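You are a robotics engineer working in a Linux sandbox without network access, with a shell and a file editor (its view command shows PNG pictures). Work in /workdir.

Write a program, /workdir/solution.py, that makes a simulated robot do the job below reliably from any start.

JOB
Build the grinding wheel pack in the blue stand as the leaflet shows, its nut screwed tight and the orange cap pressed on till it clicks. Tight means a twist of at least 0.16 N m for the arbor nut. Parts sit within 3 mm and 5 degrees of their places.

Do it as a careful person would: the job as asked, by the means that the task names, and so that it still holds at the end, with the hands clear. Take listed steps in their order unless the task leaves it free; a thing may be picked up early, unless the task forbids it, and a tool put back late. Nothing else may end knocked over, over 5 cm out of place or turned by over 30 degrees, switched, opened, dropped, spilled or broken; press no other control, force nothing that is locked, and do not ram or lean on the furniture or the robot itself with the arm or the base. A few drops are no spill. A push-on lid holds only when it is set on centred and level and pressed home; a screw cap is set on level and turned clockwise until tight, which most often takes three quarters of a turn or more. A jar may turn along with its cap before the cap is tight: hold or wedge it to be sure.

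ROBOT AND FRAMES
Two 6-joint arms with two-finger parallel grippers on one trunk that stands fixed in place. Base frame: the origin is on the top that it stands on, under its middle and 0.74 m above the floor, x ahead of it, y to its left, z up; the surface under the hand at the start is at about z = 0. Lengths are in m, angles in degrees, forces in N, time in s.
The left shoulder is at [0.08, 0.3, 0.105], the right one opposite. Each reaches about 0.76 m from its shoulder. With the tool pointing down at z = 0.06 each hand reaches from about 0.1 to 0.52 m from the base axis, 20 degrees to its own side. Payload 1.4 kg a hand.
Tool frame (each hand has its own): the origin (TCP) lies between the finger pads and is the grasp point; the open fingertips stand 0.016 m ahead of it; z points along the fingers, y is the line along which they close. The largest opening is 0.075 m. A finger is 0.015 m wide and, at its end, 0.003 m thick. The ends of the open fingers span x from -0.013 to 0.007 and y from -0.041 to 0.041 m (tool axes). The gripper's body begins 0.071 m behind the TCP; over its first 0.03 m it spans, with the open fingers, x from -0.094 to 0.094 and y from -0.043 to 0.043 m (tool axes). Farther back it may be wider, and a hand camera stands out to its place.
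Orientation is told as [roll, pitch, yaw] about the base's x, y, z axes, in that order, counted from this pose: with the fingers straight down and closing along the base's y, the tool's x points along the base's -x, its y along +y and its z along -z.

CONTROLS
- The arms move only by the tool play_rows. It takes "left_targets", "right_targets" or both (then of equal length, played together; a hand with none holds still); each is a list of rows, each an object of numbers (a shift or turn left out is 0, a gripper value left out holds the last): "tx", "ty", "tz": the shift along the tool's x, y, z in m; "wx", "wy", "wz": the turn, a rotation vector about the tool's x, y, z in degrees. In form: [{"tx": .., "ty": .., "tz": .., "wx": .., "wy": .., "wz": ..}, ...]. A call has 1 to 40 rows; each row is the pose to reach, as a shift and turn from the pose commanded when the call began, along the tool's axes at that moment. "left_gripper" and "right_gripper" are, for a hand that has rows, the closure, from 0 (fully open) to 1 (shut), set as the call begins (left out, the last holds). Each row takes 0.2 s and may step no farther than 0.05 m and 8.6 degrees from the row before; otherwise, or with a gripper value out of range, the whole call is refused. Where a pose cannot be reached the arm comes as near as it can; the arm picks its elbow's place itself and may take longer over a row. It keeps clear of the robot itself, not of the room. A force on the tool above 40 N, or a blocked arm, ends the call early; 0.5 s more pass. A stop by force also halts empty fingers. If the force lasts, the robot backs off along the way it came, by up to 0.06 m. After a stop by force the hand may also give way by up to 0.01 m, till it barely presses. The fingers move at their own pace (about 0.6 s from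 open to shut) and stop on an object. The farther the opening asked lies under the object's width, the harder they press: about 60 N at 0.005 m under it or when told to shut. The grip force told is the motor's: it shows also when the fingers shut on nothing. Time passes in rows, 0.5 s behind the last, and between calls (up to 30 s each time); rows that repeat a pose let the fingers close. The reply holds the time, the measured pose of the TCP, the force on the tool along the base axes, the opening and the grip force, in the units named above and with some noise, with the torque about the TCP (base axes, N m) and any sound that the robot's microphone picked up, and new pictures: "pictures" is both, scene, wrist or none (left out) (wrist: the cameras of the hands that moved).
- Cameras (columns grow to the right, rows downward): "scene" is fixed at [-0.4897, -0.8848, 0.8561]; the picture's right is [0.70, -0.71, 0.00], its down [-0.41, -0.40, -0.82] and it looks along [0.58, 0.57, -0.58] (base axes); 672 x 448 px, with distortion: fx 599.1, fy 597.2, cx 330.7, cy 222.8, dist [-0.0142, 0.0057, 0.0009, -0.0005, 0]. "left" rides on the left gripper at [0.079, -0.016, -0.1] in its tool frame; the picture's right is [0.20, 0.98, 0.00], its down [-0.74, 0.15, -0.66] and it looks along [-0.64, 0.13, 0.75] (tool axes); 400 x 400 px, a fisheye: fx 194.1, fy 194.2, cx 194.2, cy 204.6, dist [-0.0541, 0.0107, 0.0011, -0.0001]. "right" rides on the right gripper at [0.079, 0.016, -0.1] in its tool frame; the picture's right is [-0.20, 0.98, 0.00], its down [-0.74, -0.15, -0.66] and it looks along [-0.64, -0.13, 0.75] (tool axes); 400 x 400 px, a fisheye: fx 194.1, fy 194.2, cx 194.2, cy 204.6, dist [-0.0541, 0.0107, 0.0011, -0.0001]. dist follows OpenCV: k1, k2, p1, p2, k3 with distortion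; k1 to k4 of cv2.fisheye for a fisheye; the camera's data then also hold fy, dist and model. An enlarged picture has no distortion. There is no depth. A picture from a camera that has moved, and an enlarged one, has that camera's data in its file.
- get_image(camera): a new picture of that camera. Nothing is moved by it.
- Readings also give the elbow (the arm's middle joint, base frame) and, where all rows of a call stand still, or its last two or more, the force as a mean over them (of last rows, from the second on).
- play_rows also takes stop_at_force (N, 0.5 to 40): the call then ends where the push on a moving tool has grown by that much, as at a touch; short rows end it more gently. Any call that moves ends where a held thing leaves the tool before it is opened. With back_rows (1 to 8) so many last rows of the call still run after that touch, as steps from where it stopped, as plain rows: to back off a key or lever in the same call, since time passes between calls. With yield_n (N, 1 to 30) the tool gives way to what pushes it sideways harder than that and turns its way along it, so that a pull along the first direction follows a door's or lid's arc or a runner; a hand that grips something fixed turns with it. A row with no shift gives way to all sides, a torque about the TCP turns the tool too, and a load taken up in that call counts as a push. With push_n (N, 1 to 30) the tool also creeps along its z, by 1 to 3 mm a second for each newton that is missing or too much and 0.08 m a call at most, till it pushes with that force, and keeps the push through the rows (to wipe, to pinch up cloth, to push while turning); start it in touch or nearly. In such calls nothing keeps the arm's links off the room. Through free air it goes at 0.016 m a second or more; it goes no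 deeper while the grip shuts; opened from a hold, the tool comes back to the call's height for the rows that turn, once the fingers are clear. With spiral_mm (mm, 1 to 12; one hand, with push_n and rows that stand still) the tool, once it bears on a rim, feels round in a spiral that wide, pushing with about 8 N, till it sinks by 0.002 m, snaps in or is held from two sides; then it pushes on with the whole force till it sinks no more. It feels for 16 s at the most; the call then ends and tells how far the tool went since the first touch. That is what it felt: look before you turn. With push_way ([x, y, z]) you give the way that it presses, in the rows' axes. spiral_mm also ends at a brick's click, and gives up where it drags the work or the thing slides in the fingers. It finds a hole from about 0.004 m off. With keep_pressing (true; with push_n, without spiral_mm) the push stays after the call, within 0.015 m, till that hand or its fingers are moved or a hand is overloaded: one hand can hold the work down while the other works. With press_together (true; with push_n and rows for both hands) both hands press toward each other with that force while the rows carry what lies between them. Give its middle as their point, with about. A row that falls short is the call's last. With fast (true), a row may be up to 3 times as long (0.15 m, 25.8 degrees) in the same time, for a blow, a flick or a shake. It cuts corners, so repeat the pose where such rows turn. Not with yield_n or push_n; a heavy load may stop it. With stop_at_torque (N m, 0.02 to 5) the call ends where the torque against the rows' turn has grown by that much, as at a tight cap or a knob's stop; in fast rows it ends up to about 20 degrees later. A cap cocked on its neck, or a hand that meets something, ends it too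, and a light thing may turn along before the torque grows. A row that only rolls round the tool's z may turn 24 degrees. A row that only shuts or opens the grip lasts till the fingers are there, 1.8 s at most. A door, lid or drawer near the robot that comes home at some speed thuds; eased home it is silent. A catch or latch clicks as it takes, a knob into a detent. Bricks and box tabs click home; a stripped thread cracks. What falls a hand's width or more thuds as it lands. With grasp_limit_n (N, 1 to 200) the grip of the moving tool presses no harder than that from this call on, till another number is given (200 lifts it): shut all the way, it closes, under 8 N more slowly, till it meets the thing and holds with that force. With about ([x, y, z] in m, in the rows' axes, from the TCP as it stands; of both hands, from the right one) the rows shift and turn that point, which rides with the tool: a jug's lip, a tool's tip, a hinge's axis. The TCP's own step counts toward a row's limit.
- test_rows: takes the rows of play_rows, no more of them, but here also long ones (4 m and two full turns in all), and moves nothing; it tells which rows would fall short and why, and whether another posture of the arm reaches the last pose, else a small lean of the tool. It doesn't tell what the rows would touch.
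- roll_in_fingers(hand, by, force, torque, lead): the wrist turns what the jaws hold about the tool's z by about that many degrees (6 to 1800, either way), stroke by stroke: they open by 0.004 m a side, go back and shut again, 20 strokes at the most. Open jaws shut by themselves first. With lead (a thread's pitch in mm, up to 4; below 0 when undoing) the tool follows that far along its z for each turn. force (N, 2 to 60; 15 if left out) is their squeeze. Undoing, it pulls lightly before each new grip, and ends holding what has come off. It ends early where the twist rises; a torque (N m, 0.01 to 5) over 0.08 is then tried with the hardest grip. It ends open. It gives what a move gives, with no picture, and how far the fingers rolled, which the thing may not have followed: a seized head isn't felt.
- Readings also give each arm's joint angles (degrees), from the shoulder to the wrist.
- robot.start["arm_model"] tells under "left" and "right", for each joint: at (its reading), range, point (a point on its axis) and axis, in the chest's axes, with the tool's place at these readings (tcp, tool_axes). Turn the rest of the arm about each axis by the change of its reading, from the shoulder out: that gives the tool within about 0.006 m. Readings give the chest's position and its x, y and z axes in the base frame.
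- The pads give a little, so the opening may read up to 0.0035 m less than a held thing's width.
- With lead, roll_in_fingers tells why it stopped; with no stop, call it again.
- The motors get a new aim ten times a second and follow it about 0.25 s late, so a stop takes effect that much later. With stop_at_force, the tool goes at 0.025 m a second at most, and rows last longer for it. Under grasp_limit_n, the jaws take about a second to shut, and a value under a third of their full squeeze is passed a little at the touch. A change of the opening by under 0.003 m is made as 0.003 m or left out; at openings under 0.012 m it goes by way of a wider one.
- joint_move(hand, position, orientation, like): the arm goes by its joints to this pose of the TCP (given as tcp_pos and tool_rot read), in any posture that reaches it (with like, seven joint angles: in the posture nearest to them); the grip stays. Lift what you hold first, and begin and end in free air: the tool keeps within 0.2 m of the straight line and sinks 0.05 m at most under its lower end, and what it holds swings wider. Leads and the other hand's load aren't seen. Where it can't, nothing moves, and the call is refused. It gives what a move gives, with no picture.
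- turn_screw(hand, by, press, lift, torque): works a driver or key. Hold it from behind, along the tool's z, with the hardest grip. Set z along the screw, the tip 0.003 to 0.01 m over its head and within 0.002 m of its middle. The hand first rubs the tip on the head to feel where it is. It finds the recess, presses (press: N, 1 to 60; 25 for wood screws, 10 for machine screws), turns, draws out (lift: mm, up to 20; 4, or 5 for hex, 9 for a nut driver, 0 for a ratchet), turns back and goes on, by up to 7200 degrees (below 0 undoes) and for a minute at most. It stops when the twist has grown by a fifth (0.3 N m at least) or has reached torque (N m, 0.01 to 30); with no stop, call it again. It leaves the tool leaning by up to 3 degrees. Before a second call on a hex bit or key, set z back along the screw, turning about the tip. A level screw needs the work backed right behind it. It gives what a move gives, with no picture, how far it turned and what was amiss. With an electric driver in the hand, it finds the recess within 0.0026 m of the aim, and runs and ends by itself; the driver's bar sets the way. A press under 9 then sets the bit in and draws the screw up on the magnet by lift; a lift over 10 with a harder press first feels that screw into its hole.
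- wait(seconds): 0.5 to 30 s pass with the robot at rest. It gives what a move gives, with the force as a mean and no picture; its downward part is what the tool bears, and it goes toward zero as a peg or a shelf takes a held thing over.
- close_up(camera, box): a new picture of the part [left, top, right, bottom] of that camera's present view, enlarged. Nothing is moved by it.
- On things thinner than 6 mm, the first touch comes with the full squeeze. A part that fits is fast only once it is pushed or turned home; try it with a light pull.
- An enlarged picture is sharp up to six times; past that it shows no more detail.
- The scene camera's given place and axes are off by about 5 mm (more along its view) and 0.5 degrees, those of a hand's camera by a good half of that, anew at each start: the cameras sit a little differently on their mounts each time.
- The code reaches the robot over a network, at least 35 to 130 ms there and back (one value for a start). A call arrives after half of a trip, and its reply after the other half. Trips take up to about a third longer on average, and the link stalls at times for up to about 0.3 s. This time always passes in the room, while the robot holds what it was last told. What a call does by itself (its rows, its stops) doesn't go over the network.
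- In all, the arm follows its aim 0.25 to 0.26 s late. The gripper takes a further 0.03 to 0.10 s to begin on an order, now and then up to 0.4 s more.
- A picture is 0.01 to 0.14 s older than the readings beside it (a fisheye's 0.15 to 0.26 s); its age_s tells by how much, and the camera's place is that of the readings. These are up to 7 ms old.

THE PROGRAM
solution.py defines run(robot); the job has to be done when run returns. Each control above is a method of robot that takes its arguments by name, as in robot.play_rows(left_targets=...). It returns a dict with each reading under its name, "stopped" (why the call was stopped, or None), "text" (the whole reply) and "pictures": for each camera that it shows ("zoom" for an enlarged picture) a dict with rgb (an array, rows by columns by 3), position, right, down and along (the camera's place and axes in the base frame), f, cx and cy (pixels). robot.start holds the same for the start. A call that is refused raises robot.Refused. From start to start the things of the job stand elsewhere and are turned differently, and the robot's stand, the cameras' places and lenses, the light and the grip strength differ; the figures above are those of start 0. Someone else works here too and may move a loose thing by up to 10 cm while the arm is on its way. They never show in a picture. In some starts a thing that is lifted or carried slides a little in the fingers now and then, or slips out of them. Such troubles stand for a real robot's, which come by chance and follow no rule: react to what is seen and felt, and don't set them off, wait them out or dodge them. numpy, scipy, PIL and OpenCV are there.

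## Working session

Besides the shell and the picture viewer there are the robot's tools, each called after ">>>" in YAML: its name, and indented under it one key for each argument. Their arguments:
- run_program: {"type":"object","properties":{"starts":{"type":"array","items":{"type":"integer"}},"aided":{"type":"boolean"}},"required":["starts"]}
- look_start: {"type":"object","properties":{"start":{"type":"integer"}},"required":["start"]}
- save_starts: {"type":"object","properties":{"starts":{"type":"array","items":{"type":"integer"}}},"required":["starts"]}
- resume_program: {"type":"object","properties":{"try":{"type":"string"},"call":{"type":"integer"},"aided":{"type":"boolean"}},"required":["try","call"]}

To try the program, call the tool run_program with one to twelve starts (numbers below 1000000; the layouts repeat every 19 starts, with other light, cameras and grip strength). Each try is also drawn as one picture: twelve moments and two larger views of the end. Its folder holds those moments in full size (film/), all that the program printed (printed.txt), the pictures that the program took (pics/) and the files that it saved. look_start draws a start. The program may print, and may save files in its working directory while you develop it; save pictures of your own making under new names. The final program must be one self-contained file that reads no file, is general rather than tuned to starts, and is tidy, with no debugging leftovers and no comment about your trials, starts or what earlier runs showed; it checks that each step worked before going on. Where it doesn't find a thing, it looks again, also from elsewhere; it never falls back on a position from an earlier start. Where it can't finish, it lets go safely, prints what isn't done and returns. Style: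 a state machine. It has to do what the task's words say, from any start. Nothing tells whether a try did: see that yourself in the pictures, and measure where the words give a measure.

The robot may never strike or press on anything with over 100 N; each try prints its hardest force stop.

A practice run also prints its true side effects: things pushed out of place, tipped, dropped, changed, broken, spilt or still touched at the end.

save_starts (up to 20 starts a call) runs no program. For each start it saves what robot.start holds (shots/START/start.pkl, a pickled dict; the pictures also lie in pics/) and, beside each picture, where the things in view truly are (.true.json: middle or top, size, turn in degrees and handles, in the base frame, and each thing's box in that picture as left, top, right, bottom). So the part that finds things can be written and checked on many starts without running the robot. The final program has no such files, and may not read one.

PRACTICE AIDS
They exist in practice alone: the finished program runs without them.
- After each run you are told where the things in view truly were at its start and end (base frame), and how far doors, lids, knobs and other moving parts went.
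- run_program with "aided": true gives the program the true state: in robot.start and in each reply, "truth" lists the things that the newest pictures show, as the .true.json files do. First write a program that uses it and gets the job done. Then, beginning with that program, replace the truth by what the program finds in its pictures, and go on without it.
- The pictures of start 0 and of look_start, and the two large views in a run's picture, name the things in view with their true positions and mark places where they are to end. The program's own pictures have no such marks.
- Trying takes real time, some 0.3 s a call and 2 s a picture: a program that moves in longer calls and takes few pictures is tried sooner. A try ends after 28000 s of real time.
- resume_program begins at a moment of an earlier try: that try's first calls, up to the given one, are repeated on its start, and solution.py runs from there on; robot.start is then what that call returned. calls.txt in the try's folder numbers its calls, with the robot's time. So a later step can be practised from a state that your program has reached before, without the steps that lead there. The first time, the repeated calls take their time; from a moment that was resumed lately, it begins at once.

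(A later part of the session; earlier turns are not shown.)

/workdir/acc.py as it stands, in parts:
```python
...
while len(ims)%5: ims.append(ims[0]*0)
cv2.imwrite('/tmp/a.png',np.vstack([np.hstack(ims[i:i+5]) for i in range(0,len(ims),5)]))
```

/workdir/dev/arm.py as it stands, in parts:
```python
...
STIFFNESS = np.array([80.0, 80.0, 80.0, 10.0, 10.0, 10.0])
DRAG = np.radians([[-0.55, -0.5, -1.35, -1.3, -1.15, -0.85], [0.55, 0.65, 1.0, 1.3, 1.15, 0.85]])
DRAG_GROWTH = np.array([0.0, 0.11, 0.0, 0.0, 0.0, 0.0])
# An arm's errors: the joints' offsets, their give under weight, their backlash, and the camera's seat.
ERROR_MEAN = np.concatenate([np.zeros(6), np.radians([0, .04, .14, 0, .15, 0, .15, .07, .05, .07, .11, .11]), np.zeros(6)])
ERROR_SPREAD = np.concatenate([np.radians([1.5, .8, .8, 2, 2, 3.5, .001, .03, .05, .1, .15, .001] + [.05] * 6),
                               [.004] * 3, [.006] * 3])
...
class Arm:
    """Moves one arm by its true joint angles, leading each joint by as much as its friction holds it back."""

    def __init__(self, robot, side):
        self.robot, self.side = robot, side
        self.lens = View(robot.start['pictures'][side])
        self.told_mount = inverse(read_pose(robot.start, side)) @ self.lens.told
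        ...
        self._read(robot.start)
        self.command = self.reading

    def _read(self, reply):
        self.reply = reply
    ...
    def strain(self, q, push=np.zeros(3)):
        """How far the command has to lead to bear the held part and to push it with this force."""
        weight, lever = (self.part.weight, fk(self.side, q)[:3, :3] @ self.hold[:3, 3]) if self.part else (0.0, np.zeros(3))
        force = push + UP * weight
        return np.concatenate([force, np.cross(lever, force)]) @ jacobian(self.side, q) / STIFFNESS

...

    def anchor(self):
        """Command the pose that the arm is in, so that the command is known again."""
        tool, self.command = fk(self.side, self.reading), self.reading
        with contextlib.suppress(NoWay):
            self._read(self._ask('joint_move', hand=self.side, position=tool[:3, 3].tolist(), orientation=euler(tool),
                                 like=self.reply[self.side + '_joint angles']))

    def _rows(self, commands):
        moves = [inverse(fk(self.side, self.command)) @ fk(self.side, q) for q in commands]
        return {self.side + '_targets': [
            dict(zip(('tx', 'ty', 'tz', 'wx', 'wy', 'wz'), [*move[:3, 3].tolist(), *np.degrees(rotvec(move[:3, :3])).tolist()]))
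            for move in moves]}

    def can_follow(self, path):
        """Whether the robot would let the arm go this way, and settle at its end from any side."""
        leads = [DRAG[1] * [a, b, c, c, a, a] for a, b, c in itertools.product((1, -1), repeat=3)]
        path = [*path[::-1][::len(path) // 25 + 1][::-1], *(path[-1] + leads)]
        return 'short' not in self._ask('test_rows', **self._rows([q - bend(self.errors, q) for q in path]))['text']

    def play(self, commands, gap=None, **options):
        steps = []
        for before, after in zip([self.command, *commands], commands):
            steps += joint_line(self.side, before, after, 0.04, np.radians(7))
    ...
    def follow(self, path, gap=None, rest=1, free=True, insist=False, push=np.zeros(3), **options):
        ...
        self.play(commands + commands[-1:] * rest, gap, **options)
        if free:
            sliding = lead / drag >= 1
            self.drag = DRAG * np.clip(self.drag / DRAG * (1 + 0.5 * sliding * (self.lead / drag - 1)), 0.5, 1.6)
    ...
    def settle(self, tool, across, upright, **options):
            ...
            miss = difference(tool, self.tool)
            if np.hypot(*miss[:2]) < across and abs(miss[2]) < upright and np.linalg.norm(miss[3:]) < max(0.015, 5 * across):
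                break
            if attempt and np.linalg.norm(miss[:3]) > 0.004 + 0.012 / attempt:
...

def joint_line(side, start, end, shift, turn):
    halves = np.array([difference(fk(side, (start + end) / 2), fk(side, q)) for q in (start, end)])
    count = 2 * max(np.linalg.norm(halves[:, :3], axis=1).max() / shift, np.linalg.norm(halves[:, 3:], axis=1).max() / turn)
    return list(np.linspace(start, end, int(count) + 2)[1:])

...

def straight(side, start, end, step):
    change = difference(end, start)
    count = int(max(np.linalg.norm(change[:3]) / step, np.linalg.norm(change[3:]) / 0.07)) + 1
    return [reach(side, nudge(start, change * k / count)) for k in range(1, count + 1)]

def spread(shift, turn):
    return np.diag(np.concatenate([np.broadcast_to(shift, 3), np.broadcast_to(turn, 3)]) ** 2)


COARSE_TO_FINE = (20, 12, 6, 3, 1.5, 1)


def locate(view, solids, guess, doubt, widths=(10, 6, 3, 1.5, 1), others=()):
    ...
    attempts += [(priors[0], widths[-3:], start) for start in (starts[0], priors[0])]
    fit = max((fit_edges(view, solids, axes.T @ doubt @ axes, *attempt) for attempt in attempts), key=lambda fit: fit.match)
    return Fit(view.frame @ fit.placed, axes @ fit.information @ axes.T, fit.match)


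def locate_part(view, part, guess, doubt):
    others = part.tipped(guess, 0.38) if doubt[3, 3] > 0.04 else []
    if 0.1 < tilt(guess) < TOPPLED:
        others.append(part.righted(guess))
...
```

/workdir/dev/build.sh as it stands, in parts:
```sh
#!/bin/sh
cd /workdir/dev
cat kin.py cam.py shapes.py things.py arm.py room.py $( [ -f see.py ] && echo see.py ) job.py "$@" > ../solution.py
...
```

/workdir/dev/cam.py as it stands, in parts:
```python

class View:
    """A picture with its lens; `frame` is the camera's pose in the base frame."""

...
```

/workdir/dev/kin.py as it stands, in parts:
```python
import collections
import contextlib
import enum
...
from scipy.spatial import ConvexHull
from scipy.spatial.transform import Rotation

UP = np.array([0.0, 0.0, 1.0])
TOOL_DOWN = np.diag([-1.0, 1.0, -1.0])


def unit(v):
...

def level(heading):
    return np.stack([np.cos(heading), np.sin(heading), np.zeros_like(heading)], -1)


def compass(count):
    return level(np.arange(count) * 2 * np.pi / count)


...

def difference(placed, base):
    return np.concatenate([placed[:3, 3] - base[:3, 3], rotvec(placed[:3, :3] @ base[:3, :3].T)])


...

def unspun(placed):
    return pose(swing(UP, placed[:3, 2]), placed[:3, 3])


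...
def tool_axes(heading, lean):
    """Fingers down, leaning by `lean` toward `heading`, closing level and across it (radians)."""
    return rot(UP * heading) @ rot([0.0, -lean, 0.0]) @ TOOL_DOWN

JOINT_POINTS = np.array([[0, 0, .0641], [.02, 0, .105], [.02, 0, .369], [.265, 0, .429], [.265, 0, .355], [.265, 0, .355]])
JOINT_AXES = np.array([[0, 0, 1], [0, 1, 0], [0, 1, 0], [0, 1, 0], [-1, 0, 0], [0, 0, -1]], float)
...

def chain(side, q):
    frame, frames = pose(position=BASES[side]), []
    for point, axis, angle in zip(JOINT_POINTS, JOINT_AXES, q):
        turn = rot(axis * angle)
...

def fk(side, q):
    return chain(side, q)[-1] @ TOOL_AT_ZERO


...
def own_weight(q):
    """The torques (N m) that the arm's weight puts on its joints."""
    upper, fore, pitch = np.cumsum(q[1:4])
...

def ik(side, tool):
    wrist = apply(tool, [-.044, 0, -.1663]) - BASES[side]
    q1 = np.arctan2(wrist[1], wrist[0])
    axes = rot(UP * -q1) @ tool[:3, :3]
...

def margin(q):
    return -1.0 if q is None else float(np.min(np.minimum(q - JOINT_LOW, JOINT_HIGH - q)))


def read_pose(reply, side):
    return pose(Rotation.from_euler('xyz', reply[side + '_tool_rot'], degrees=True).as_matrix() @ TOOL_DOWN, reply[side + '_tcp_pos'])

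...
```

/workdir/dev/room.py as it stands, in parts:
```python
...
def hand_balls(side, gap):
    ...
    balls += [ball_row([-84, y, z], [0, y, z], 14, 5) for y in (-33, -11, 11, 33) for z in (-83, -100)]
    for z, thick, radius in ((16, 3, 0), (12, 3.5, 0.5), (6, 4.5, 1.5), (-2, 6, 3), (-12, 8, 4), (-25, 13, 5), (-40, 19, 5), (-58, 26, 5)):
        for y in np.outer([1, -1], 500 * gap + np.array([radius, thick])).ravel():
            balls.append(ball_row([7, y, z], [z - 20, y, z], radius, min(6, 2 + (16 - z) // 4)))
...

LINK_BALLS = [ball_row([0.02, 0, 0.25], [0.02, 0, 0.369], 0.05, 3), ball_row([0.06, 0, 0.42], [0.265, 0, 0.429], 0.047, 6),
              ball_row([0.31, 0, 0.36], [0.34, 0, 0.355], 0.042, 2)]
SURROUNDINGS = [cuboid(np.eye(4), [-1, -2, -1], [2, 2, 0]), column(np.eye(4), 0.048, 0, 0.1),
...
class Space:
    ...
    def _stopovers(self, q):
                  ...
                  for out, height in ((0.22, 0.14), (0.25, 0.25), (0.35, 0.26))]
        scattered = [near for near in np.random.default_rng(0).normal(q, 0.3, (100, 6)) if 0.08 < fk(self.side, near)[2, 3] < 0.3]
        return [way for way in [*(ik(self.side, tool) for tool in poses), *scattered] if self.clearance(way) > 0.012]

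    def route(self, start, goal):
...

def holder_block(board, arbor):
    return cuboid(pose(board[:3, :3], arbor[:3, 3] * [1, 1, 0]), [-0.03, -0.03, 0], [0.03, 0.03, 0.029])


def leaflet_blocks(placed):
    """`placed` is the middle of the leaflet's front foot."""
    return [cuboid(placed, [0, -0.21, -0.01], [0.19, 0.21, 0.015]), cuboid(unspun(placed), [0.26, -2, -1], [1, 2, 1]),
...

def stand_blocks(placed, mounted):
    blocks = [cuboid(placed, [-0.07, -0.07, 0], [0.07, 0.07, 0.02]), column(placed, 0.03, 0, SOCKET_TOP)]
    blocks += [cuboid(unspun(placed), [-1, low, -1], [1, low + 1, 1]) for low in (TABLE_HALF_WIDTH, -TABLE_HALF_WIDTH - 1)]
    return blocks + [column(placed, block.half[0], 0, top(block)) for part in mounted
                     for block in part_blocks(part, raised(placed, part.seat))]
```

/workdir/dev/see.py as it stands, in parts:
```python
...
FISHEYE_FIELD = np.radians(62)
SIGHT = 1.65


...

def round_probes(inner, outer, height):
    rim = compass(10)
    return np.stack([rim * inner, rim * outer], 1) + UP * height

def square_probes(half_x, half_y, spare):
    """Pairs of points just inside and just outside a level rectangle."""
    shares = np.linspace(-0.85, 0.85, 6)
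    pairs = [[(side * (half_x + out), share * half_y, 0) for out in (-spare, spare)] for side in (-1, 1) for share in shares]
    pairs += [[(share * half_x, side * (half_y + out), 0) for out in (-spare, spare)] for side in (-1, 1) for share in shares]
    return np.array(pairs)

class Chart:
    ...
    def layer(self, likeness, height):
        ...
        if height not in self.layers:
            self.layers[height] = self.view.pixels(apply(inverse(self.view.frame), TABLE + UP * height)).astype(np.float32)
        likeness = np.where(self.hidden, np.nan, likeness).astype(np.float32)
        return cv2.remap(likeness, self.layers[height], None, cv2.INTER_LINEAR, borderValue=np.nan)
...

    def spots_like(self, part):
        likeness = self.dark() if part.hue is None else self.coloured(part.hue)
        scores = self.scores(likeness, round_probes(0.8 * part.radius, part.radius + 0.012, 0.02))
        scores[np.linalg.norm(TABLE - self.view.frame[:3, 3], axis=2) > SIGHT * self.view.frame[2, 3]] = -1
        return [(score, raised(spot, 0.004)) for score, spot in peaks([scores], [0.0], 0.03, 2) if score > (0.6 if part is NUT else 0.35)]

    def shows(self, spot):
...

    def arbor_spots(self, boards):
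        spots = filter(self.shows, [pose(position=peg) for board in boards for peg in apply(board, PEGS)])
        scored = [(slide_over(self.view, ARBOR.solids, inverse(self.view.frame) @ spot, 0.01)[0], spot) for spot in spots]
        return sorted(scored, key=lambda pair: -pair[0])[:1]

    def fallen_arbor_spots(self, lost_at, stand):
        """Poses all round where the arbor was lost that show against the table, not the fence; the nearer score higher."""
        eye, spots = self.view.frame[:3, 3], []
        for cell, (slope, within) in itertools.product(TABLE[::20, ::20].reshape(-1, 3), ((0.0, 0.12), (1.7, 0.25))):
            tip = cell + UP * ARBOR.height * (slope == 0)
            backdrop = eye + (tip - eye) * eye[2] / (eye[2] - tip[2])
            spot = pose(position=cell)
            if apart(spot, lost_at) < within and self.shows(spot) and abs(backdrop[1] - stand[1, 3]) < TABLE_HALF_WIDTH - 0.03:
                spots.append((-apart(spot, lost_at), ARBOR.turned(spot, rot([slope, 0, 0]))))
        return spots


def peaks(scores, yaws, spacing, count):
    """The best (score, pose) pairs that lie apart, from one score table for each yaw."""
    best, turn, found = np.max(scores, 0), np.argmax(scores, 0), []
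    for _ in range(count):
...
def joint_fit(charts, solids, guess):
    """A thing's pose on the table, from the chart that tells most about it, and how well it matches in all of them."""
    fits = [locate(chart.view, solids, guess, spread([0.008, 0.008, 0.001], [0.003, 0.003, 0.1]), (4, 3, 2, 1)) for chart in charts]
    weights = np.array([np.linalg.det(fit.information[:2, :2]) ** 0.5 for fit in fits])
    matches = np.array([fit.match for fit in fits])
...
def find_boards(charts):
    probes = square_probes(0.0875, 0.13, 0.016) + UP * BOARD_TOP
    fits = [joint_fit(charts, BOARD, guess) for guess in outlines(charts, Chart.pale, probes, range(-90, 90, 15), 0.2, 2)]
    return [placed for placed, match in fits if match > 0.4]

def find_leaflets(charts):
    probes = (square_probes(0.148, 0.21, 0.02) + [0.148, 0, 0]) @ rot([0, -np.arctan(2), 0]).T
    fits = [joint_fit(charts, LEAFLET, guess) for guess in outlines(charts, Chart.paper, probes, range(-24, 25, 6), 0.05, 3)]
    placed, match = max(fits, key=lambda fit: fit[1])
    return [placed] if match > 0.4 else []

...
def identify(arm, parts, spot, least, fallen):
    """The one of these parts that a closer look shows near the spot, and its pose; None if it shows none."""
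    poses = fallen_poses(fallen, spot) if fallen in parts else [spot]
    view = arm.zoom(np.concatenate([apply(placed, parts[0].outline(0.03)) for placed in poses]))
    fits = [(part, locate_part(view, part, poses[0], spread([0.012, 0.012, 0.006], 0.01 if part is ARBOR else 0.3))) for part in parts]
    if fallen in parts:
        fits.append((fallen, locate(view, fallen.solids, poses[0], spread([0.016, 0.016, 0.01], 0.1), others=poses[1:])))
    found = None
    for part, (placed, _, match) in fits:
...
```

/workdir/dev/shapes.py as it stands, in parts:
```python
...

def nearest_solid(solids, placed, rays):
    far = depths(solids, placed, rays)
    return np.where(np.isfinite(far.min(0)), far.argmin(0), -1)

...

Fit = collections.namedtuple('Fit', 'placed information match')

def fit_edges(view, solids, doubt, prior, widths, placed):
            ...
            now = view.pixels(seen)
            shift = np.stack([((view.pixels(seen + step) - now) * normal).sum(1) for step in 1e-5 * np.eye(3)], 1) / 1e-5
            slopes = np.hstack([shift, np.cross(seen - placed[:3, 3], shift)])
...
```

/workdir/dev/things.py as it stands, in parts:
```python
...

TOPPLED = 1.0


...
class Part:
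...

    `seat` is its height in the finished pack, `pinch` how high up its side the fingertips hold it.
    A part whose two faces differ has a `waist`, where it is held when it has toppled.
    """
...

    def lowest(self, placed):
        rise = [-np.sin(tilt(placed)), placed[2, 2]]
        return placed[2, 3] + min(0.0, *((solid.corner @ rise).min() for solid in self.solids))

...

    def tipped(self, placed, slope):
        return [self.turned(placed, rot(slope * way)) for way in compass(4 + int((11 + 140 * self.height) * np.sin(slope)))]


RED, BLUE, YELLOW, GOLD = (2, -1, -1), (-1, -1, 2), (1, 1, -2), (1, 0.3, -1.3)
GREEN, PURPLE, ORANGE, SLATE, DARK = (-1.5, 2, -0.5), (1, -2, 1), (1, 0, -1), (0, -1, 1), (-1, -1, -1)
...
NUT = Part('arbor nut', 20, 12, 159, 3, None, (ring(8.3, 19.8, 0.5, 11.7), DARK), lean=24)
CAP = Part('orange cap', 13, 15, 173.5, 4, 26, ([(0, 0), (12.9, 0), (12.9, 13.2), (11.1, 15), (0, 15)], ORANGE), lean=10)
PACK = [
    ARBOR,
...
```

```bash
cd /workdir; python tw.py '051*' 10; python - <<'E'
import glob,re,numpy as np
v=[]
for d in sorted(glob.glob('runs/04[0-2]*')+glob.glob('runs/03[5-9]*')+glob.glob('runs/051*')):
    try: L=open(d+'/log.txt').read()
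    except: continue
    for seg in L.split('== tighten')[1:]:
        t=[float(x) for x in re.findall(r'twist push \S+ Tz (\S+)',seg.split('== ')[0])]
        if len(t)==3: v.append(round(max(t[1:])-t[0],2))
print(len(v),sorted(v))
E
grep -h "TEXT play_rows" runs/04[0-2]*/log.txt runs/051*/log.txt | sed 's/^[^T]*TEXT//' | sed 's/[0-9.]\+/N/g' | cut -c1-220 | sort | uniq -c | sort -rn | head
```

```text
73 26 10/108 13/109 12/109 16/111 25/69 23/2 |T 9/-1 32/12 36/0
75 26 17/110 13/110 11/110 12/110 27/55 26/2 |T 13/0 36/8 42/4
76 26 8/110 13/109 9/110 14/111 20/60 25/0 |T 7/0 32/11 37/1
77 26 11/109 14/111 13/111 11/109 24/56 24/1 |T 9/0 37/12 39/-1
78 26 16/110 13/111 15/107 14/110 26/58 28/1 |T 14/0 37/7 36/6
79 26 13/111 16/109 13/109 12/111 27/66 26/2 |T 10/-1 39/11 42/3
80 30 13/90 14/90 11/90 13/90 22/79 21/2 |T 7/0 37/11 33/2
81 26 13/110 10/110 16/110 14/110 26/75 18/2 |T 8/0 31/7 32/5
82 26 14/110 13/110 9/110 10/109 30/59 23/1 |T 14/0 35/8 36/4
83 30 14/92 15/89 15/91 13/90 29/68 27/2 |T 11/1 37/7 37/4
84 28 13/109 11/109 26/69 16/2 24/0 29/0 |T 8/0 33/9 43/2
63 [0.19, 0.19, 0.19, 0.19, 0.21, 0.22, 0.22, 0.23, 0.23, 0.23, 0.23, 0.24, 0.24, 0.24, 0.24, 0.24, 0.24, 0.24, 0.24, 0.24, 0.24, 0.24, 0.25, 0.25, 0.25, 0.25, 0.26, 0.26, 0.26, 0.26, 0.26, 0.27, 0.27, 0.27, 0.27, 0.28, 0.28, 0.28, 0.28, 0.29, 0.29, 0.29, 0.29, 0.29, 0.29, 0.3, 0.3, 0.3, 0.3, 0.3, 0.3, 0.31, 0.31, 0.32, 0.32, 0.32, 0.32, 0.32, 0.33, 0.34, 0.34, 0.35, 0.35]
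     52  play_rows ["right hand out of reach, approached as far as the arm can: row N (row N: the arm can't take that pose from this posture; short by N m and N degrees)"]
     48  play_rows ['stops so far: N, the hardest at N N']
     45  play_rows ['heard: snap']
      7  play_rows ['stops so far: N, the hardest at N N', 'stopped in row N (right hand): the force on the tool passed its limit at N N (the readings are from after the stop); the commanded pose is now the measured one']
      4  play_rows ['stopped in row N (left hand): the held thing left the tool; the commanded pose is now the measured one']
      4  play_rows ["left hand out of reach, approached as far as the arm can: row N (row N: the arm can't take that pose from this posture; short by N m and N degrees)"]
      3  play_rows ['stopped in row N (right hand): the held thing left the tool; the commanded pose is now the measured one']
      2  play_rows ['left hand out of reach, approached as far as the arm can: row N (row N: joint N at its end (N is at the shoulder); short by N m and N degrees)']
      1  play_rows ['right hand out of reach, approached as far as the arm can: row N (row N: the arm would meet the other arm; short by N m and N degrees)']
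      1  play_rows ['left hand out of reach, approached as far as the arm can: row N (row N: the arm would meet the other arm; short by N m and N degrees)']
```

```bash
cd /workdir; ls shots | tr '\n' ' '; ls runs/051_start73/pics | head -50 | tr '\n' ' '; ls *.py *.png 2>/dev/null | tr '\n' ' '; ls runs | head -30 | tr '\n' ' '
```

```text
0 1 10 11 12 13 14 15 16 17 18 19 2 3 4 5 6 7 8 9 000_left.json 000_left.png 000_right.json 000_right.png 000_scene.json 000_scene.png 007_left.json 007_left.png 008_zoom.json 008_zoom.png 013_right.json 013_right.png 014_zoom.json 014_zoom.png 019_zoom.json 019_zoom.png 020_zoom.json 020_zoom.png 022_zoom.json 022_zoom.png 023_zoom.json 023_zoom.png 026_zoom.json 026_zoom.png 028_zoom.json 028_zoom.png 031_zoom.json 031_zoom.png 035_zoom.json 035_zoom.png 036_zoom.json 036_zoom.png 039_zoom.json 039_zoom.png 040_zoom.json 040_zoom.png 042_zoom.json 042_zoom.png 045_zoom.json 045_zoom.png 047_zoom.json 047_zoom.png 052_left.json 052_left.png 054_left.json 054_left.png 057_left.json 057_left.png 060_right.json 060_right.png acc.py fits.py mont.py solution.py tw.py 002_start3 003_start6 003_start7 004_start1 005_start1 005_start12 005_start15 006_start7 007_start10 007_start14 008_start3 009_start3 010_start6 011_start3 012_start15 012_start3 013_start15 014_start15 015_start15 016_start15 017_start15 018_start15 019_start15 020_start11 020_start12 020_start16 020_start18 020_start4 020_start5 020_start6 
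```

```bash
cd /workdir; cat > /tmp/leaf.py <<'E'
import json,glob,cv2,numpy as np,re
exec(open('dev/kin.py').read()+open('dev/cam.py').read())
# rectify the leaflet from the best hand picture of recent runs, one per layout
best={}
for d in sorted(glob.glob('runs/04[12]_*')+glob.glob('runs/051_*')):
    best[int(d.split('start')[1])%19]=d
ims=[]
for k in sorted(best):
    d=best[k]; T=json.load(open(glob.glob(f'shots/{k}/pics/*scene.true.json')[0])); T=T if isinstance(T,list) else T['things']
    L=[t for t in T if t['name']=='leaflet'][0]; c=np.array(L['centre']); R=rot(UP*np.radians(L['yaw']+90))
    u,v=np.meshgrid(np.linspace(.22,-.22,380),np.linspace(.16,-.16,280))
    P=c+u[...,None]*R[:,1]+v[...,None]*(R@unit(np.array([.5,0,1])))
    o=[]
    for f in glob.glob(d+'/pics/*t.json'):
        j=json.load(open(f)); j['rgb']=cv2.imread(f[:-4]+'png'); V=View(j); s=apply(inverse(V.frame),P); at=V.pixels(s).astype('f4')
        ok=((at>0)&(at<400)).all(-1).mean(); o.append((ok-.5*np.linalg.norm(s[140,190]),cv2.remap(V.rgb,at,None,cv2.INTER_CUBIC)))
    im=max(o,key=lambda x:x[0])[1]; cv2.putText(im,d[5:],(4,16),0,.5,(0,0,255),1); ims.append(im)
while len(ims)%5: ims.append(ims[0]*0)
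cv2.imwrite('/tmp/a.png',np.vstack([np.hstack(ims[i:i+5]) for i in range(0,len(ims),5)])); print(sorted(best))
E
python /tmp/leaf.py
```

```text
[0, 1, 2, 3, 4, 5, 6, 7, 8, 9, 10, 11, 12, 13, 14, 15, 16, 18]
```

View /tmp/a.png

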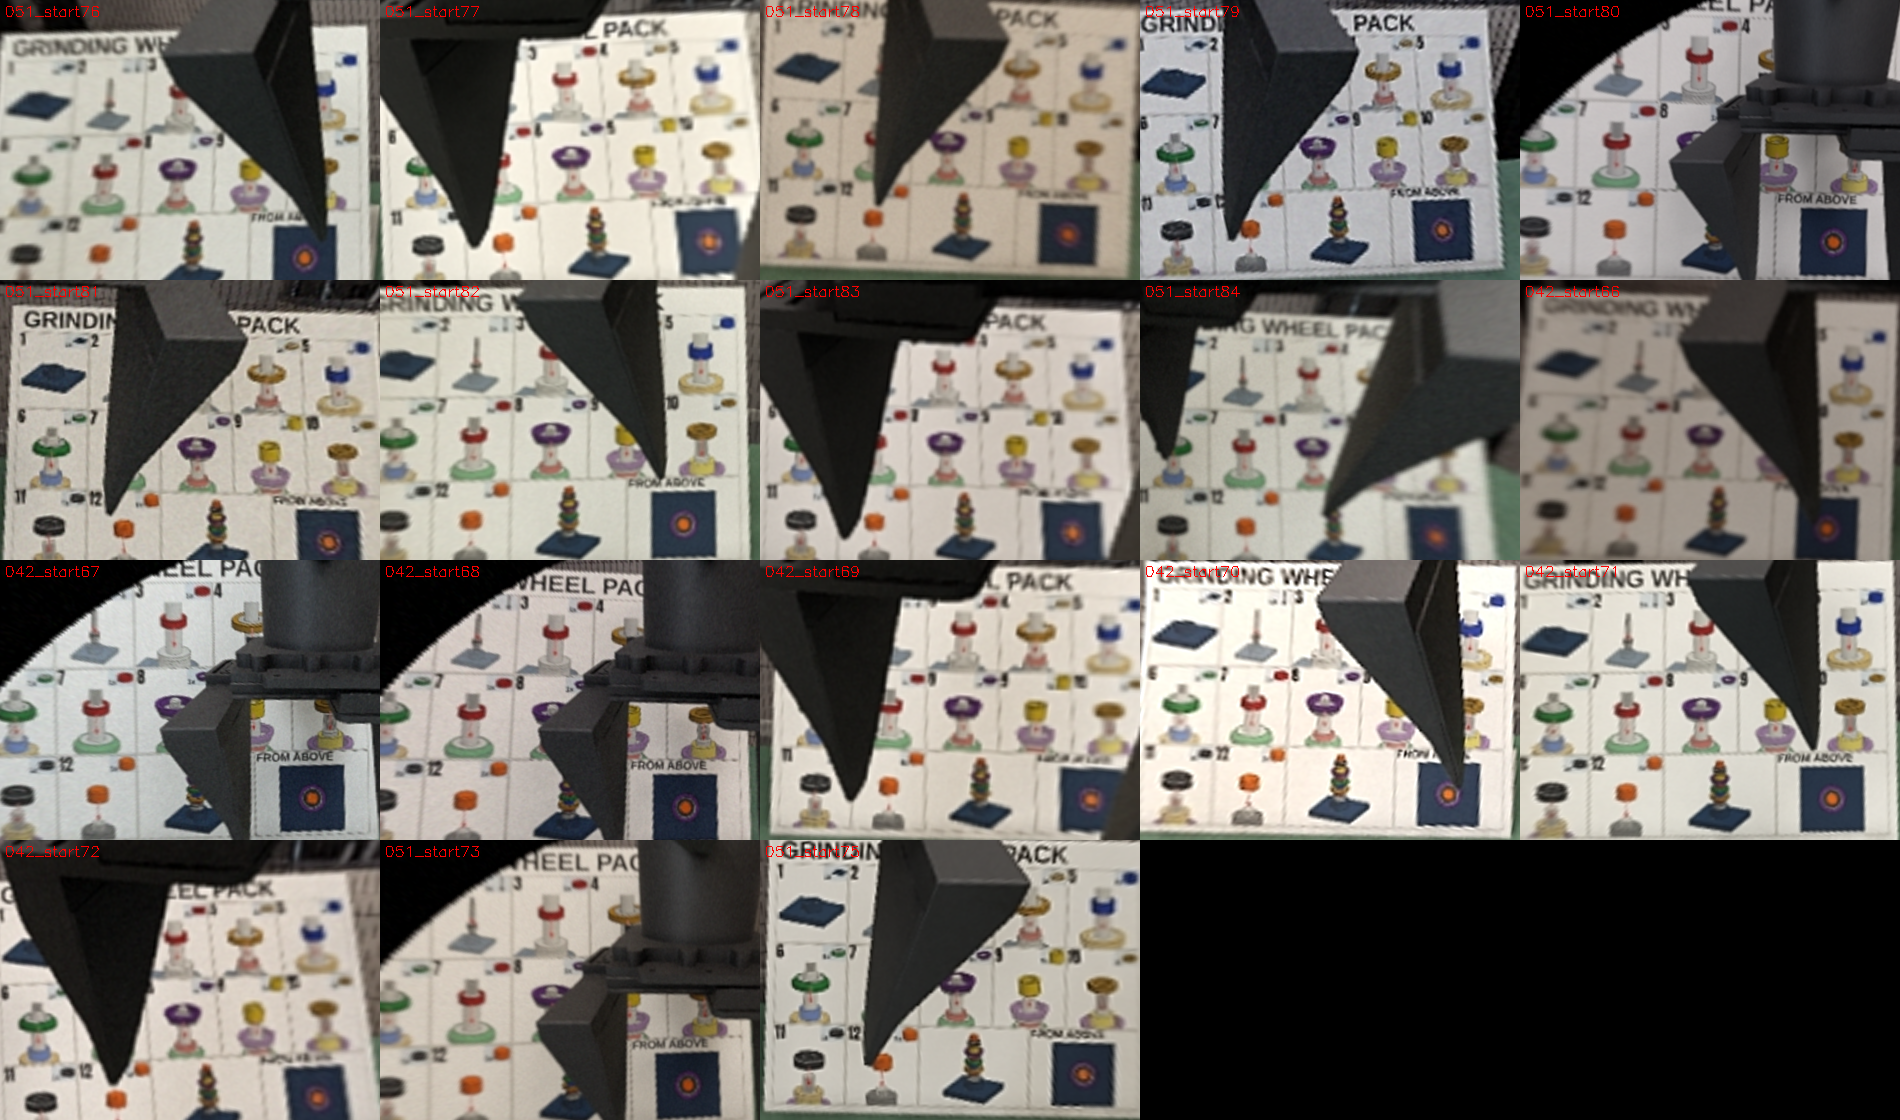

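```bash
cd /workdir; ls -d runs/*start17 runs/*start36 runs/*start55 runs/*start74 2>&1; cd dev; mkdir -p bak51; cp kin.py cam.py shapes.py things.py arm.py room.py see.py job.py debug.py bak51/; cat edit.py; ./build.sh; awk 'length>120' ../solution.py | wc -l; python -m pyflakes ../solution.py 2>&1 | head; python -m pycodestyle --version 2>&1 | head -1; awk 'length>120 {print FILENAME": "FNR": "length}' kin.py cam.py shapes.py things.py arm.py room.py see.py job.py | tr '\n' ';'
```

```text
ls: cannot access 'runs/*start55': No such file or directory
ls: cannot access 'runs/*start74': No such file or directory
runs/037_start17
runs/039_start36
runs/040_start36
def sub(f,old,new,n=1):
    s=open(f).read(); assert s.count(old)>=1,(f,old[:60]); assert n!=1 or s.count(old)==1,('many',f,old[:60]); open(f,'w').write(s.replace(old,new))
def between(f,a,b,new):
    s=open(f).read(); i=s.index(a); j=s.index(b,i) if b else len(s); open(f,'w').write(s[:i]+new+s[j:])
54
python3.13: No module named pyflakes
python3.13: No module named pycodestyle
kin.py: 91: 123;kin.py: 155: 134;shapes.py: 156: 121;things.py: 45: 124;things.py: 55: 121;things.py: 59: 121;arm.py: 22: 123;arm.py: 74: 124;arm.py: 100: 128;arm.py: 152: 125;arm.py: 195: 124;arm.py: 227: 124;room.py: 34: 139;room.py: 53: 123;room.py: 101: 130;room.py: 164: 123;see.py: 23: 125;see.py: 24: 126;see.py: 57: 123;see.py: 73: 138;see.py: 81: 122;see.py: 85: 123;see.py: 91: 127;see.py: 120: 132;see.py: 128: 122;see.py: 134: 125;see.py: 176: 135;see.py: 178: 121;job.py: 36: 126;job.py: 73: 126;job.py: 92: 122;job.py: 125: 127;job.py: 145: 132;job.py: 154: 142;job.py: 165: 125;job.py: 180: 132;job.py: 185: 174;job.py: 197: 126;job.py: 208: 137;job.py: 212: 138;job.py: 218: 141;job.py: 221: 121;job.py: 248: 130;job.py: 270: 121;job.py: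 286: 135;job.py: 289: 135;job.py: 295: 124;job.py: 296: 123;job.py: 304: 128;job.py: 336: 128;job.py: 338: 125;job.py: 346: 127;job.py: 388: 135;job.py: 416: 125;
```

```bash
cd /workdir/dev; cat > /tmp/e1.py <<'E'
import sys; sys.path.insert(0,'/workdir/dev')
from edit import *
# ---- kin
sub('kin.py','import collections\n','''"""Builds the grinding wheel pack in the blue stand, in the leaflet's order.

The job is a state machine (class Job, at the end of this file):

    RISE -> CALIBRATE -> MAP -> SEARCH -> PICK -> ALIGN -> ... -> CHECK -> PICK for the next part, or FINISH

Between ALIGN and CHECK, the arbor goes through INSERT, a spacer, wheel or washer through SLIDE, the nut through
THREAD, SCREW and TIGHTEN, and the cap through PRESS. PASS_ON lays a badly held part down to take it up anew.
A step that fails its check raises a Setback, which leads to RECOVER.

Things are found with the hand cameras, by fitting their shapes to the pictures. Poses are 4 x 4 matrices in the
base frame; units are m, rad, N and N m unless told otherwise.
"""
import collections
''')
sub('kin.py','import Rotation\n\nUP','import Rotation\n\n\n# ---------------------------------------------------------------- poses\n\nUP')
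sub('kin.py','def level(heading):\n','def level(heading):\n    """The level unit vector with this heading."""\n')
sub('kin.py','def compass(count):\n','def compass(count):\n    """Level unit vectors, evenly all round."""\n')
sub('kin.py','def difference(placed, base):\n','def difference(placed, base):\n    """The change that nudges `base` to `placed`."""\n')
sub('kin.py','def unspun(placed):\n','def unspun(placed):\n    """The pose without its turn about its own z."""\n')
sub('kin.py','closing level and across it (radians).','closing level and across it.')
sub('kin.py','JOINT_POINTS = np.array([[0, 0, .0641], [.02, 0, .105], [.02, 0, .369], [.265, 0, .429], [.265, 0, .355], [.265, 0, .355]])',
'''# ---------------------------------------------------------------- the arms' kinematics

JOINT_POINTS = np.array([[0, 0, .0641], [.02, 0, .105], [.02, 0, .369],
                         [.265, 0, .429], [.265, 0, .355], [.265, 0, .355]])''')
sub('kin.py','def chain(side, q):\n','def chain(side, q):\n    """The pose of each link at these joint angles."""\n')
sub('kin.py','def fk(side, q):\n','def fk(side, q):\n    """The tool\'s pose at these joint angles."""\n')
sub('kin.py','The torques (N m) that','The torques that')
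sub('kin.py','def ik(side, tool):\n','def ik(side, tool):\n    """The joint angles for this pose of the tool, elbow up; None if it lies too far or too near."""\n')
sub('kin.py','def margin(q):\n','def margin(q):\n    """How far the joints are from the ends of their ranges."""\n')
sub('kin.py',"""    return pose(Rotation.from_euler('xyz', reply[side + '_tool_rot'], degrees=True).as_matrix() @ TOOL_DOWN, reply[side + '_tcp_pos'])""",
"""    turn = Rotation.from_euler('xyz', reply[side + '_tool_rot'], degrees=True).as_matrix()
    return pose(turn @ TOOL_DOWN, reply[side + '_tcp_pos'])""")
# ---- cam
sub('cam.py','class View:\n    """A picture with its lens; `frame` is the camera\'s pose in the base frame."""',
'''# ---------------------------------------------------------------- pictures

class View:
    """A picture with its lens. `frame` is the camera's pose; `covers` are (solids, pose) that may hide things."""''')
# ---- shapes
sub('shapes.py',"""            shift = np.stack([((view.pixels(seen + step) - now) * normal).sum(1) for step in 1e-5 * np.eye(3)], 1) / 1e-5""",
"""            shift = ((view.pixels(seen + 1e-5 * np.eye(3)[:, None]) - now) * normal).sum(2).T / 1e-5""")
sub('shapes.py','def nearest_solid(solids, placed, rays):\n','def nearest_solid(solids, placed, rays):\n    """The index of the solid that each ray meets first, or -1."""\n')
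sub('shapes.py',"Fit = collections.namedtuple('Fit', 'placed information match')","# A fitted pose, the inverse of its covariance, and the share of the borders that lie on edges in the picture.\nFit = collections.namedtuple('Fit', 'placed information match')")
# ---- things
sub('things.py','TOPPLED = 1.0\n','TOPPLED = 1.0  # the tilt from which a part counts as lying on its side\n')
sub('things.py','''    `seat` is its height in the finished pack, `pinch` how high up its side the fingertips hold it.
    A part whose two faces differ has a `waist`, where it is held when it has toppled.''',
'''    `seat` is its height in the finished pack, `pinch` how high up its side the fingertips hold it, and `lean` how
    far (degrees) the hand best leans for it. A part whose two faces differ has a `waist`, where it is held when
    it has toppled.''')
sub('things.py','    def lowest(self, placed):\n','    def lowest(self, placed):\n        """The height of the part\'s lowest point."""\n')
sub('things.py','''    def tipped(self, placed, slope):
        return [self.turned(placed, rot(slope * way)) for way in compass(4 + int((11 + 140 * self.height) * np.sin(slope)))]''',
'''    def tipped(self, placed, slope):
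        """The pose tipped by this slope to all sides; to more of them, the farther the part's top swings out."""
        ways = compass(4 + int((11 + 140 * self.height) * np.sin(slope)))
        return [self.turned(placed, rot(slope * way)) for way in ways]''')
sub('things.py','RED, BLUE, YELLOW, GOLD =','# Tints: the way, in RGB, that a thing\'s colour stands out from what lies round it.\nRED, BLUE, YELLOW, GOLD =')
sub('things.py',"CAP = Part('orange cap', 13, 15, 173.5, 4, 26, ([","CAP = Part('orange cap', 13, 15, 173.5, 4, 26,\n           ([")
sub('things.py',"Part('gold flat wheel', 29, 10, 75, 2, 41, (","Part('gold flat wheel', 29, 10, 75, 2, 41,\n         (")
sub('things.py',"""    return [Hull((piece + [0, 500 * gap, 0]) * [1, side, 1], DARK, rounding) for side in (1, -1) for piece in FINGER]""",
"""    return [Hull((piece + [0, 500 * gap, 0]) * [1, side, 1], DARK, rounding) for side in (1, -1) for piece in FINGER]""")
# ---- arm
sub('arm.py','DRAG = np','# How far each joint trails its command, going down and going up, and how that grows with its load.\nDRAG = np')
sub('arm.py',"ERROR_MEAN = np.concatenate([np.zeros(6), np.radians([0, .04, .14, 0, .15, 0, .15, .07, .05, .07, .11, .11]), np.zeros(6)])",
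"ERROR_MEAN = np.concatenate([np.zeros(6), np.radians([0, .04, .14, 0, .15, 0, .15, .07, .05, .07, .11, .11]),\n                             np.zeros(6)])")
sub('arm.py','''    """Moves one arm by its true joint angles, leading each joint by as much as its friction holds it back."""
''','''    """Moves one arm by its true joint angles, leading each joint by as much as its friction holds it back.

    `part` is what the hand holds, `hold` that part's pose in the tool's frame and `load` its pose in the room.
    """
''')
sub('arm.py','        self.command = self.reading\n\n    def _read','        self.command, self.is_adrift = self.reading, False\n\n    def _read')
sub('arm.py','''        weight, lever = (self.part.weight, fk(self.side, q)[:3, :3] @ self.hold[:3, 3]) if self.part else (0.0, np.zeros(3))
        force = push + UP * weight
''','''        force, lever = push, np.zeros(3)
        if self.part:
            force, lever = push + UP * self.part.weight, fk(self.side, q)[:3, :3] @ self.hold[:3, 3]
''')
between('arm.py','    def anchor(self):','    def can_follow','''    def anchor(self):
        """Command the pose that the arm is in, so that the command is known again."""
        self.command, self.is_adrift = self.reading, True
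        self._moor()

    def _moor(self):
        tool = fk(self.side, self.reading)
        with contextlib.suppress(NoWay):
            reply = self._ask('joint_move', hand=self.side, position=tool[:3, 3].tolist(), orientation=euler(tool),
                              like=self.reply[self.side + '_joint angles'])
            self.command, self.is_adrift = self.reading, False
            self._read(reply)

    def _rows(self, commands):
        moves = [inverse(fk(self.side, self.command)) @ fk(self.side, q) for q in commands]
        rows = [[*move[:3, 3].tolist(), *np.degrees(rotvec(move[:3, :3])).tolist()] for move in moves]
        return {self.side + '_targets': [dict(zip(('tx', 'ty', 'tz', 'wx', 'wy', 'wz'), row)) for row in rows]}

''')
sub('arm.py','''    def play(self, commands, gap=None, **options):
''','''    def play(self, commands, gap=None, **options):
        """Send these joint commands as rows, and check that the arm got through them."""
''')
sub('arm.py','''        if free:
            sliding''','''        if free and self.is_adrift:
            self._moor()
        elif free:
            sliding''')
sub('arm.py','''            if np.hypot(*miss[:2]) < across and abs(miss[2]) < upright and np.linalg.norm(miss[3:]) < max(0.015, 5 * across):
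''','''            is_near = np.hypot(*miss[:2]) < across and abs(miss[2]) < upright
            if is_near and np.linalg.norm(miss[3:]) < max(0.015, 5 * across):
''')
sub('arm.py','''def joint_line(side, start, end, shift, turn):
''','''def joint_line(side, start, end, shift, turn):
    """Even steps of the joints, in each of which the tool moves by less than this shift and turn."""
''')
sub('arm.py','''    count = 2 * max(np.linalg.norm(halves[:, :3], axis=1).max() / shift, np.linalg.norm(halves[:, 3:], axis=1).max() / turn)
''','''    count = 2 * (np.linalg.norm(halves.reshape(2, 2, 3), axis=2) / [shift, turn]).max()
''')
sub('arm.py','def straight(side, start, end, step):\n','def straight(side, start, end, step):\n    """Joint angles that take the tool along a straight line."""\n')
sub('arm.py','''def spread(shift, turn):
    return np.diag(np.concatenate([np.broadcast_to(shift, 3), np.broadcast_to(turn, 3)]) ** 2)


COARSE_TO_FINE = (20, 12, 6, 3, 1.5, 1)
''','''# ---------------------------------------------------------------- locating things, and calibrating the arms by them

COARSE_TO_FINE = (20, 12, 6, 3, 1.5, 1)


def spread(shift, turn):
    """The covariance of a pose that may be off by about this shift and turn."""
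    return np.diag(np.concatenate([np.broadcast_to(shift, 3), np.broadcast_to(turn, 3)]) ** 2)
''')
sub('arm.py','''    fit = max((fit_edges(view, solids, axes.T @ doubt @ axes, *attempt) for attempt in attempts), key=lambda fit: fit.match)
    return Fit(view.frame @ fit.placed, axes @ fit.information @ axes.T, fit.match)
''','''    fits = [fit_edges(view, solids, axes.T @ doubt @ axes, *attempt) for attempt in attempts]
    best = max(fits, key=lambda fit: fit.match)
    return Fit(view.frame @ best.placed, axes @ best.information @ axes.T, best.match)
''')
sub('arm.py','def locate_part(view, part, guess, doubt):\n','def locate_part(view, part, guess, doubt):\n    """Fit a part, trying tipped and level poses as well where its tilt is in doubt."""\n')
# ---- room
sub('room.py','''    for z, thick, radius in ((16, 3, 0), (12, 3.5, 0.5), (6, 4.5, 1.5), (-2, 6, 3), (-12, 8, 4), (-25, 13, 5), (-40, 19, 5), (-58, 26, 5)):''',
'''    for z, thick, radius in ((16, 3, 0), (12, 3.5, 0.5), (6, 4.5, 1.5), (-2, 6, 3),
                             (-12, 8, 4), (-25, 13, 5), (-40, 19, 5), (-58, 26, 5)):''')
sub('room.py',"0.369], 0.05, 3), ball_row([0.06","0.369], 0.05, 3),\n              ball_row([0.06")
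sub('room.py','''        scattered = [near for near in np.random.default_rng(0).normal(q, 0.3, (100, 6)) if 0.08 < fk(self.side, near)[2, 3] < 0.3]
''','''        scattered = [near for near in np.random.default_rng(0).normal(q, 0.3, (100, 6))
                     if 0.08 < fk(self.side, near)[2, 3] < 0.3]
''')
sub('room.py','''    blocks += [cuboid(unspun(placed), [-1, low, -1], [1, low + 1, 1]) for low in (TABLE_HALF_WIDTH, -TABLE_HALF_WIDTH - 1)]''',
'''    blocks += [cuboid(unspun(placed), [-1, low, -1], [1, low + 1, 1])
               for low in (TABLE_HALF_WIDTH, -TABLE_HALF_WIDTH - 1)]''')
sub('room.py','def stand_blocks(placed, mounted):\n','def stand_blocks(placed, mounted):\n    """The stand, what is mounted on it, and the fences to both sides of it."""\n')
sub('room.py','''    """`placed` is the middle of the leaflet's front foot."""''','''    """The leaflet, whose front foot has its middle at `placed`, and the fence behind it."""''')
sub('room.py','def holder_block(board, arbor):\n','def holder_block(board, arbor):\n    """The holder on the board that the arbor stands in."""\n')
# ---- see
sub('see.py','SIGHT = 1.65\n','SIGHT = 1.65  # how far off things are looked for, in heights of the camera\n')
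sub('see.py','def round_probes(inner, outer, height):\n','def round_probes(inner, outer, height):\n    """Pairs of points just inside and just outside a level circle."""\n')
sub('see.py','''    shares = np.linspace(-0.85, 0.85, 6)
    pairs = [[(side * (half_x + out), share * half_y, 0) for out in (-spare, spare)] for side in (-1, 1) for share in shares]
    pairs += [[(share * half_x, side * (half_y + out), 0) for out in (-spare, spare)] for side in (-1, 1) for share in shares]
''','''    places = list(itertools.product((-1, 1), np.linspace(-0.85, 0.85, 6)))
    pairs = [[(side * (half_x + out), share * half_y, 0) for out in (-spare, spare)] for side, share in places]
    pairs += [[(share * half_x, side * (half_y + out), 0) for out in (-spare, spare)] for side, share in places]
''')
sub('see.py','''            self.layers[height] = self.view.pixels(apply(inverse(self.view.frame), TABLE + UP * height)).astype(np.float32)
''','''            seen = apply(inverse(self.view.frame), TABLE + UP * height)
            self.layers[height] = self.view.pixels(seen).astype(np.float32)
''')
sub('see.py','    def spots_like(self, part):\n','    def spots_like(self, part):\n        """The likeliest (score, pose) pairs for a round patch of the part\'s colour and size."""\n')
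sub('see.py','''        return [(score, raised(spot, 0.004)) for score, spot in peaks([scores], [0.0], 0.03, 2) if score > (0.6 if part is NUT else 0.35)]
''','''        least = 0.6 if part is NUT else 0.35
        return [(score, raised(spot, 0.004)) for score, spot in peaks([scores], [0.0], 0.03, 2) if score > least]
''')
between('see.py','    def arbor_spots(self, boards):','def peaks(','''    def arbor_spots(self, boards):
        """The place on the boards where an upright arbor shows best, with its score."""
        into_view = inverse(self.view.frame)
        spots = filter(self.shows, [pose(position=peg) for board in boards for peg in apply(board, PEGS)])
        scored = [(slide_over(self.view, ARBOR.solids, into_view @ spot, 0.01)[0], spot) for spot in spots]
        return sorted(scored, key=lambda pair: -pair[0])[:1]

    def fallen_arbor_spots(self, lost_at, stand):
        """Poses round where the arbor was lost that show against the table, not the fence; the nearer score higher."""
        eye, spots = self.view.frame[:3, 3], []
        for cell, (slope, within) in itertools.product(TABLE[::20, ::20].reshape(-1, 3), ((0.0, 0.12), (1.7, 0.25))):
            spot, tip = pose(position=cell), cell + UP * ARBOR.height * (slope == 0)
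            backdrop = eye + (tip - eye) * eye[2] / (eye[2] - tip[2])
            against_table = abs(backdrop[1] - stand[1, 3]) < TABLE_HALF_WIDTH - 0.03
            if apart(spot, lost_at) < within and self.shows(spot) and against_table:
                spots.append((-apart(spot, lost_at), ARBOR.turned(spot, rot([slope, 0, 0]))))
        return spots


''')
sub('see.py','''    fits = [locate(chart.view, solids, guess, spread([0.008, 0.008, 0.001], [0.003, 0.003, 0.1]), (4, 3, 2, 1)) for chart in charts]
''','''    doubt = spread([0.008, 0.008, 0.001], [0.003, 0.003, 0.1])
    fits = [locate(chart.view, solids, guess, doubt, (4, 3, 2, 1)) for chart in charts]
''')
sub('see.py','''    fits = [joint_fit(charts, BOARD, guess) for guess in outlines(charts, Chart.pale, probes, range(-90, 90, 15), 0.2, 2)]
''','''    guesses = outlines(charts, Chart.pale, probes, range(-90, 90, 15), 0.2, 2)
    fits = [joint_fit(charts, BOARD, guess) for guess in guesses]
''')
sub('see.py','''    fits = [joint_fit(charts, LEAFLET, guess) for guess in outlines(charts, Chart.paper, probes, range(-24, 25, 6), 0.05, 3)]
    placed, match = max(fits, key=lambda fit: fit[1])
''','''    guesses = outlines(charts, Chart.paper, probes, range(-24, 25, 6), 0.05, 3)
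    placed, match = max((joint_fit(charts, LEAFLET, guess) for guess in guesses), key=lambda fit: fit[1])
''')
sub('see.py','''    """The one of these parts that a closer look shows near the spot, and its pose; None if it shows none."""
''','''    """The one of these parts that a closer look shows near the spot, and its pose; None if it shows none.

    Only the part `fallen` is also looked for on its side or upside down.
    """
''')
sub('see.py','''    fits = [(part, locate_part(view, part, poses[0], spread([0.012, 0.012, 0.006], 0.01 if part is ARBOR else 0.3))) for part in parts]
    if fallen in parts:
        fits.append((fallen, locate(view, fallen.solids, poses[0], spread([0.016, 0.016, 0.01], 0.1), others=poses[1:])))
''','''    doubt = spread([0.012, 0.012, 0.006], 0.01 if ARBOR in parts else 0.3)
    fits = [(part, locate_part(view, part, poses[0], doubt)) for part in parts]
    if fallen in parts:
        doubt = spread([0.016, 0.016, 0.01], 0.1)
        fits.append((fallen, locate(view, fallen.solids, poses[0], doubt, others=poses[1:])))
''')
E
python /tmp/e1.py && ./build.sh && awk 'length>120 {print FILENAME": "FNR": "length}' kin.py cam.py shapes.py things.py arm.py room.py see.py
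```

```text
(no output)
```

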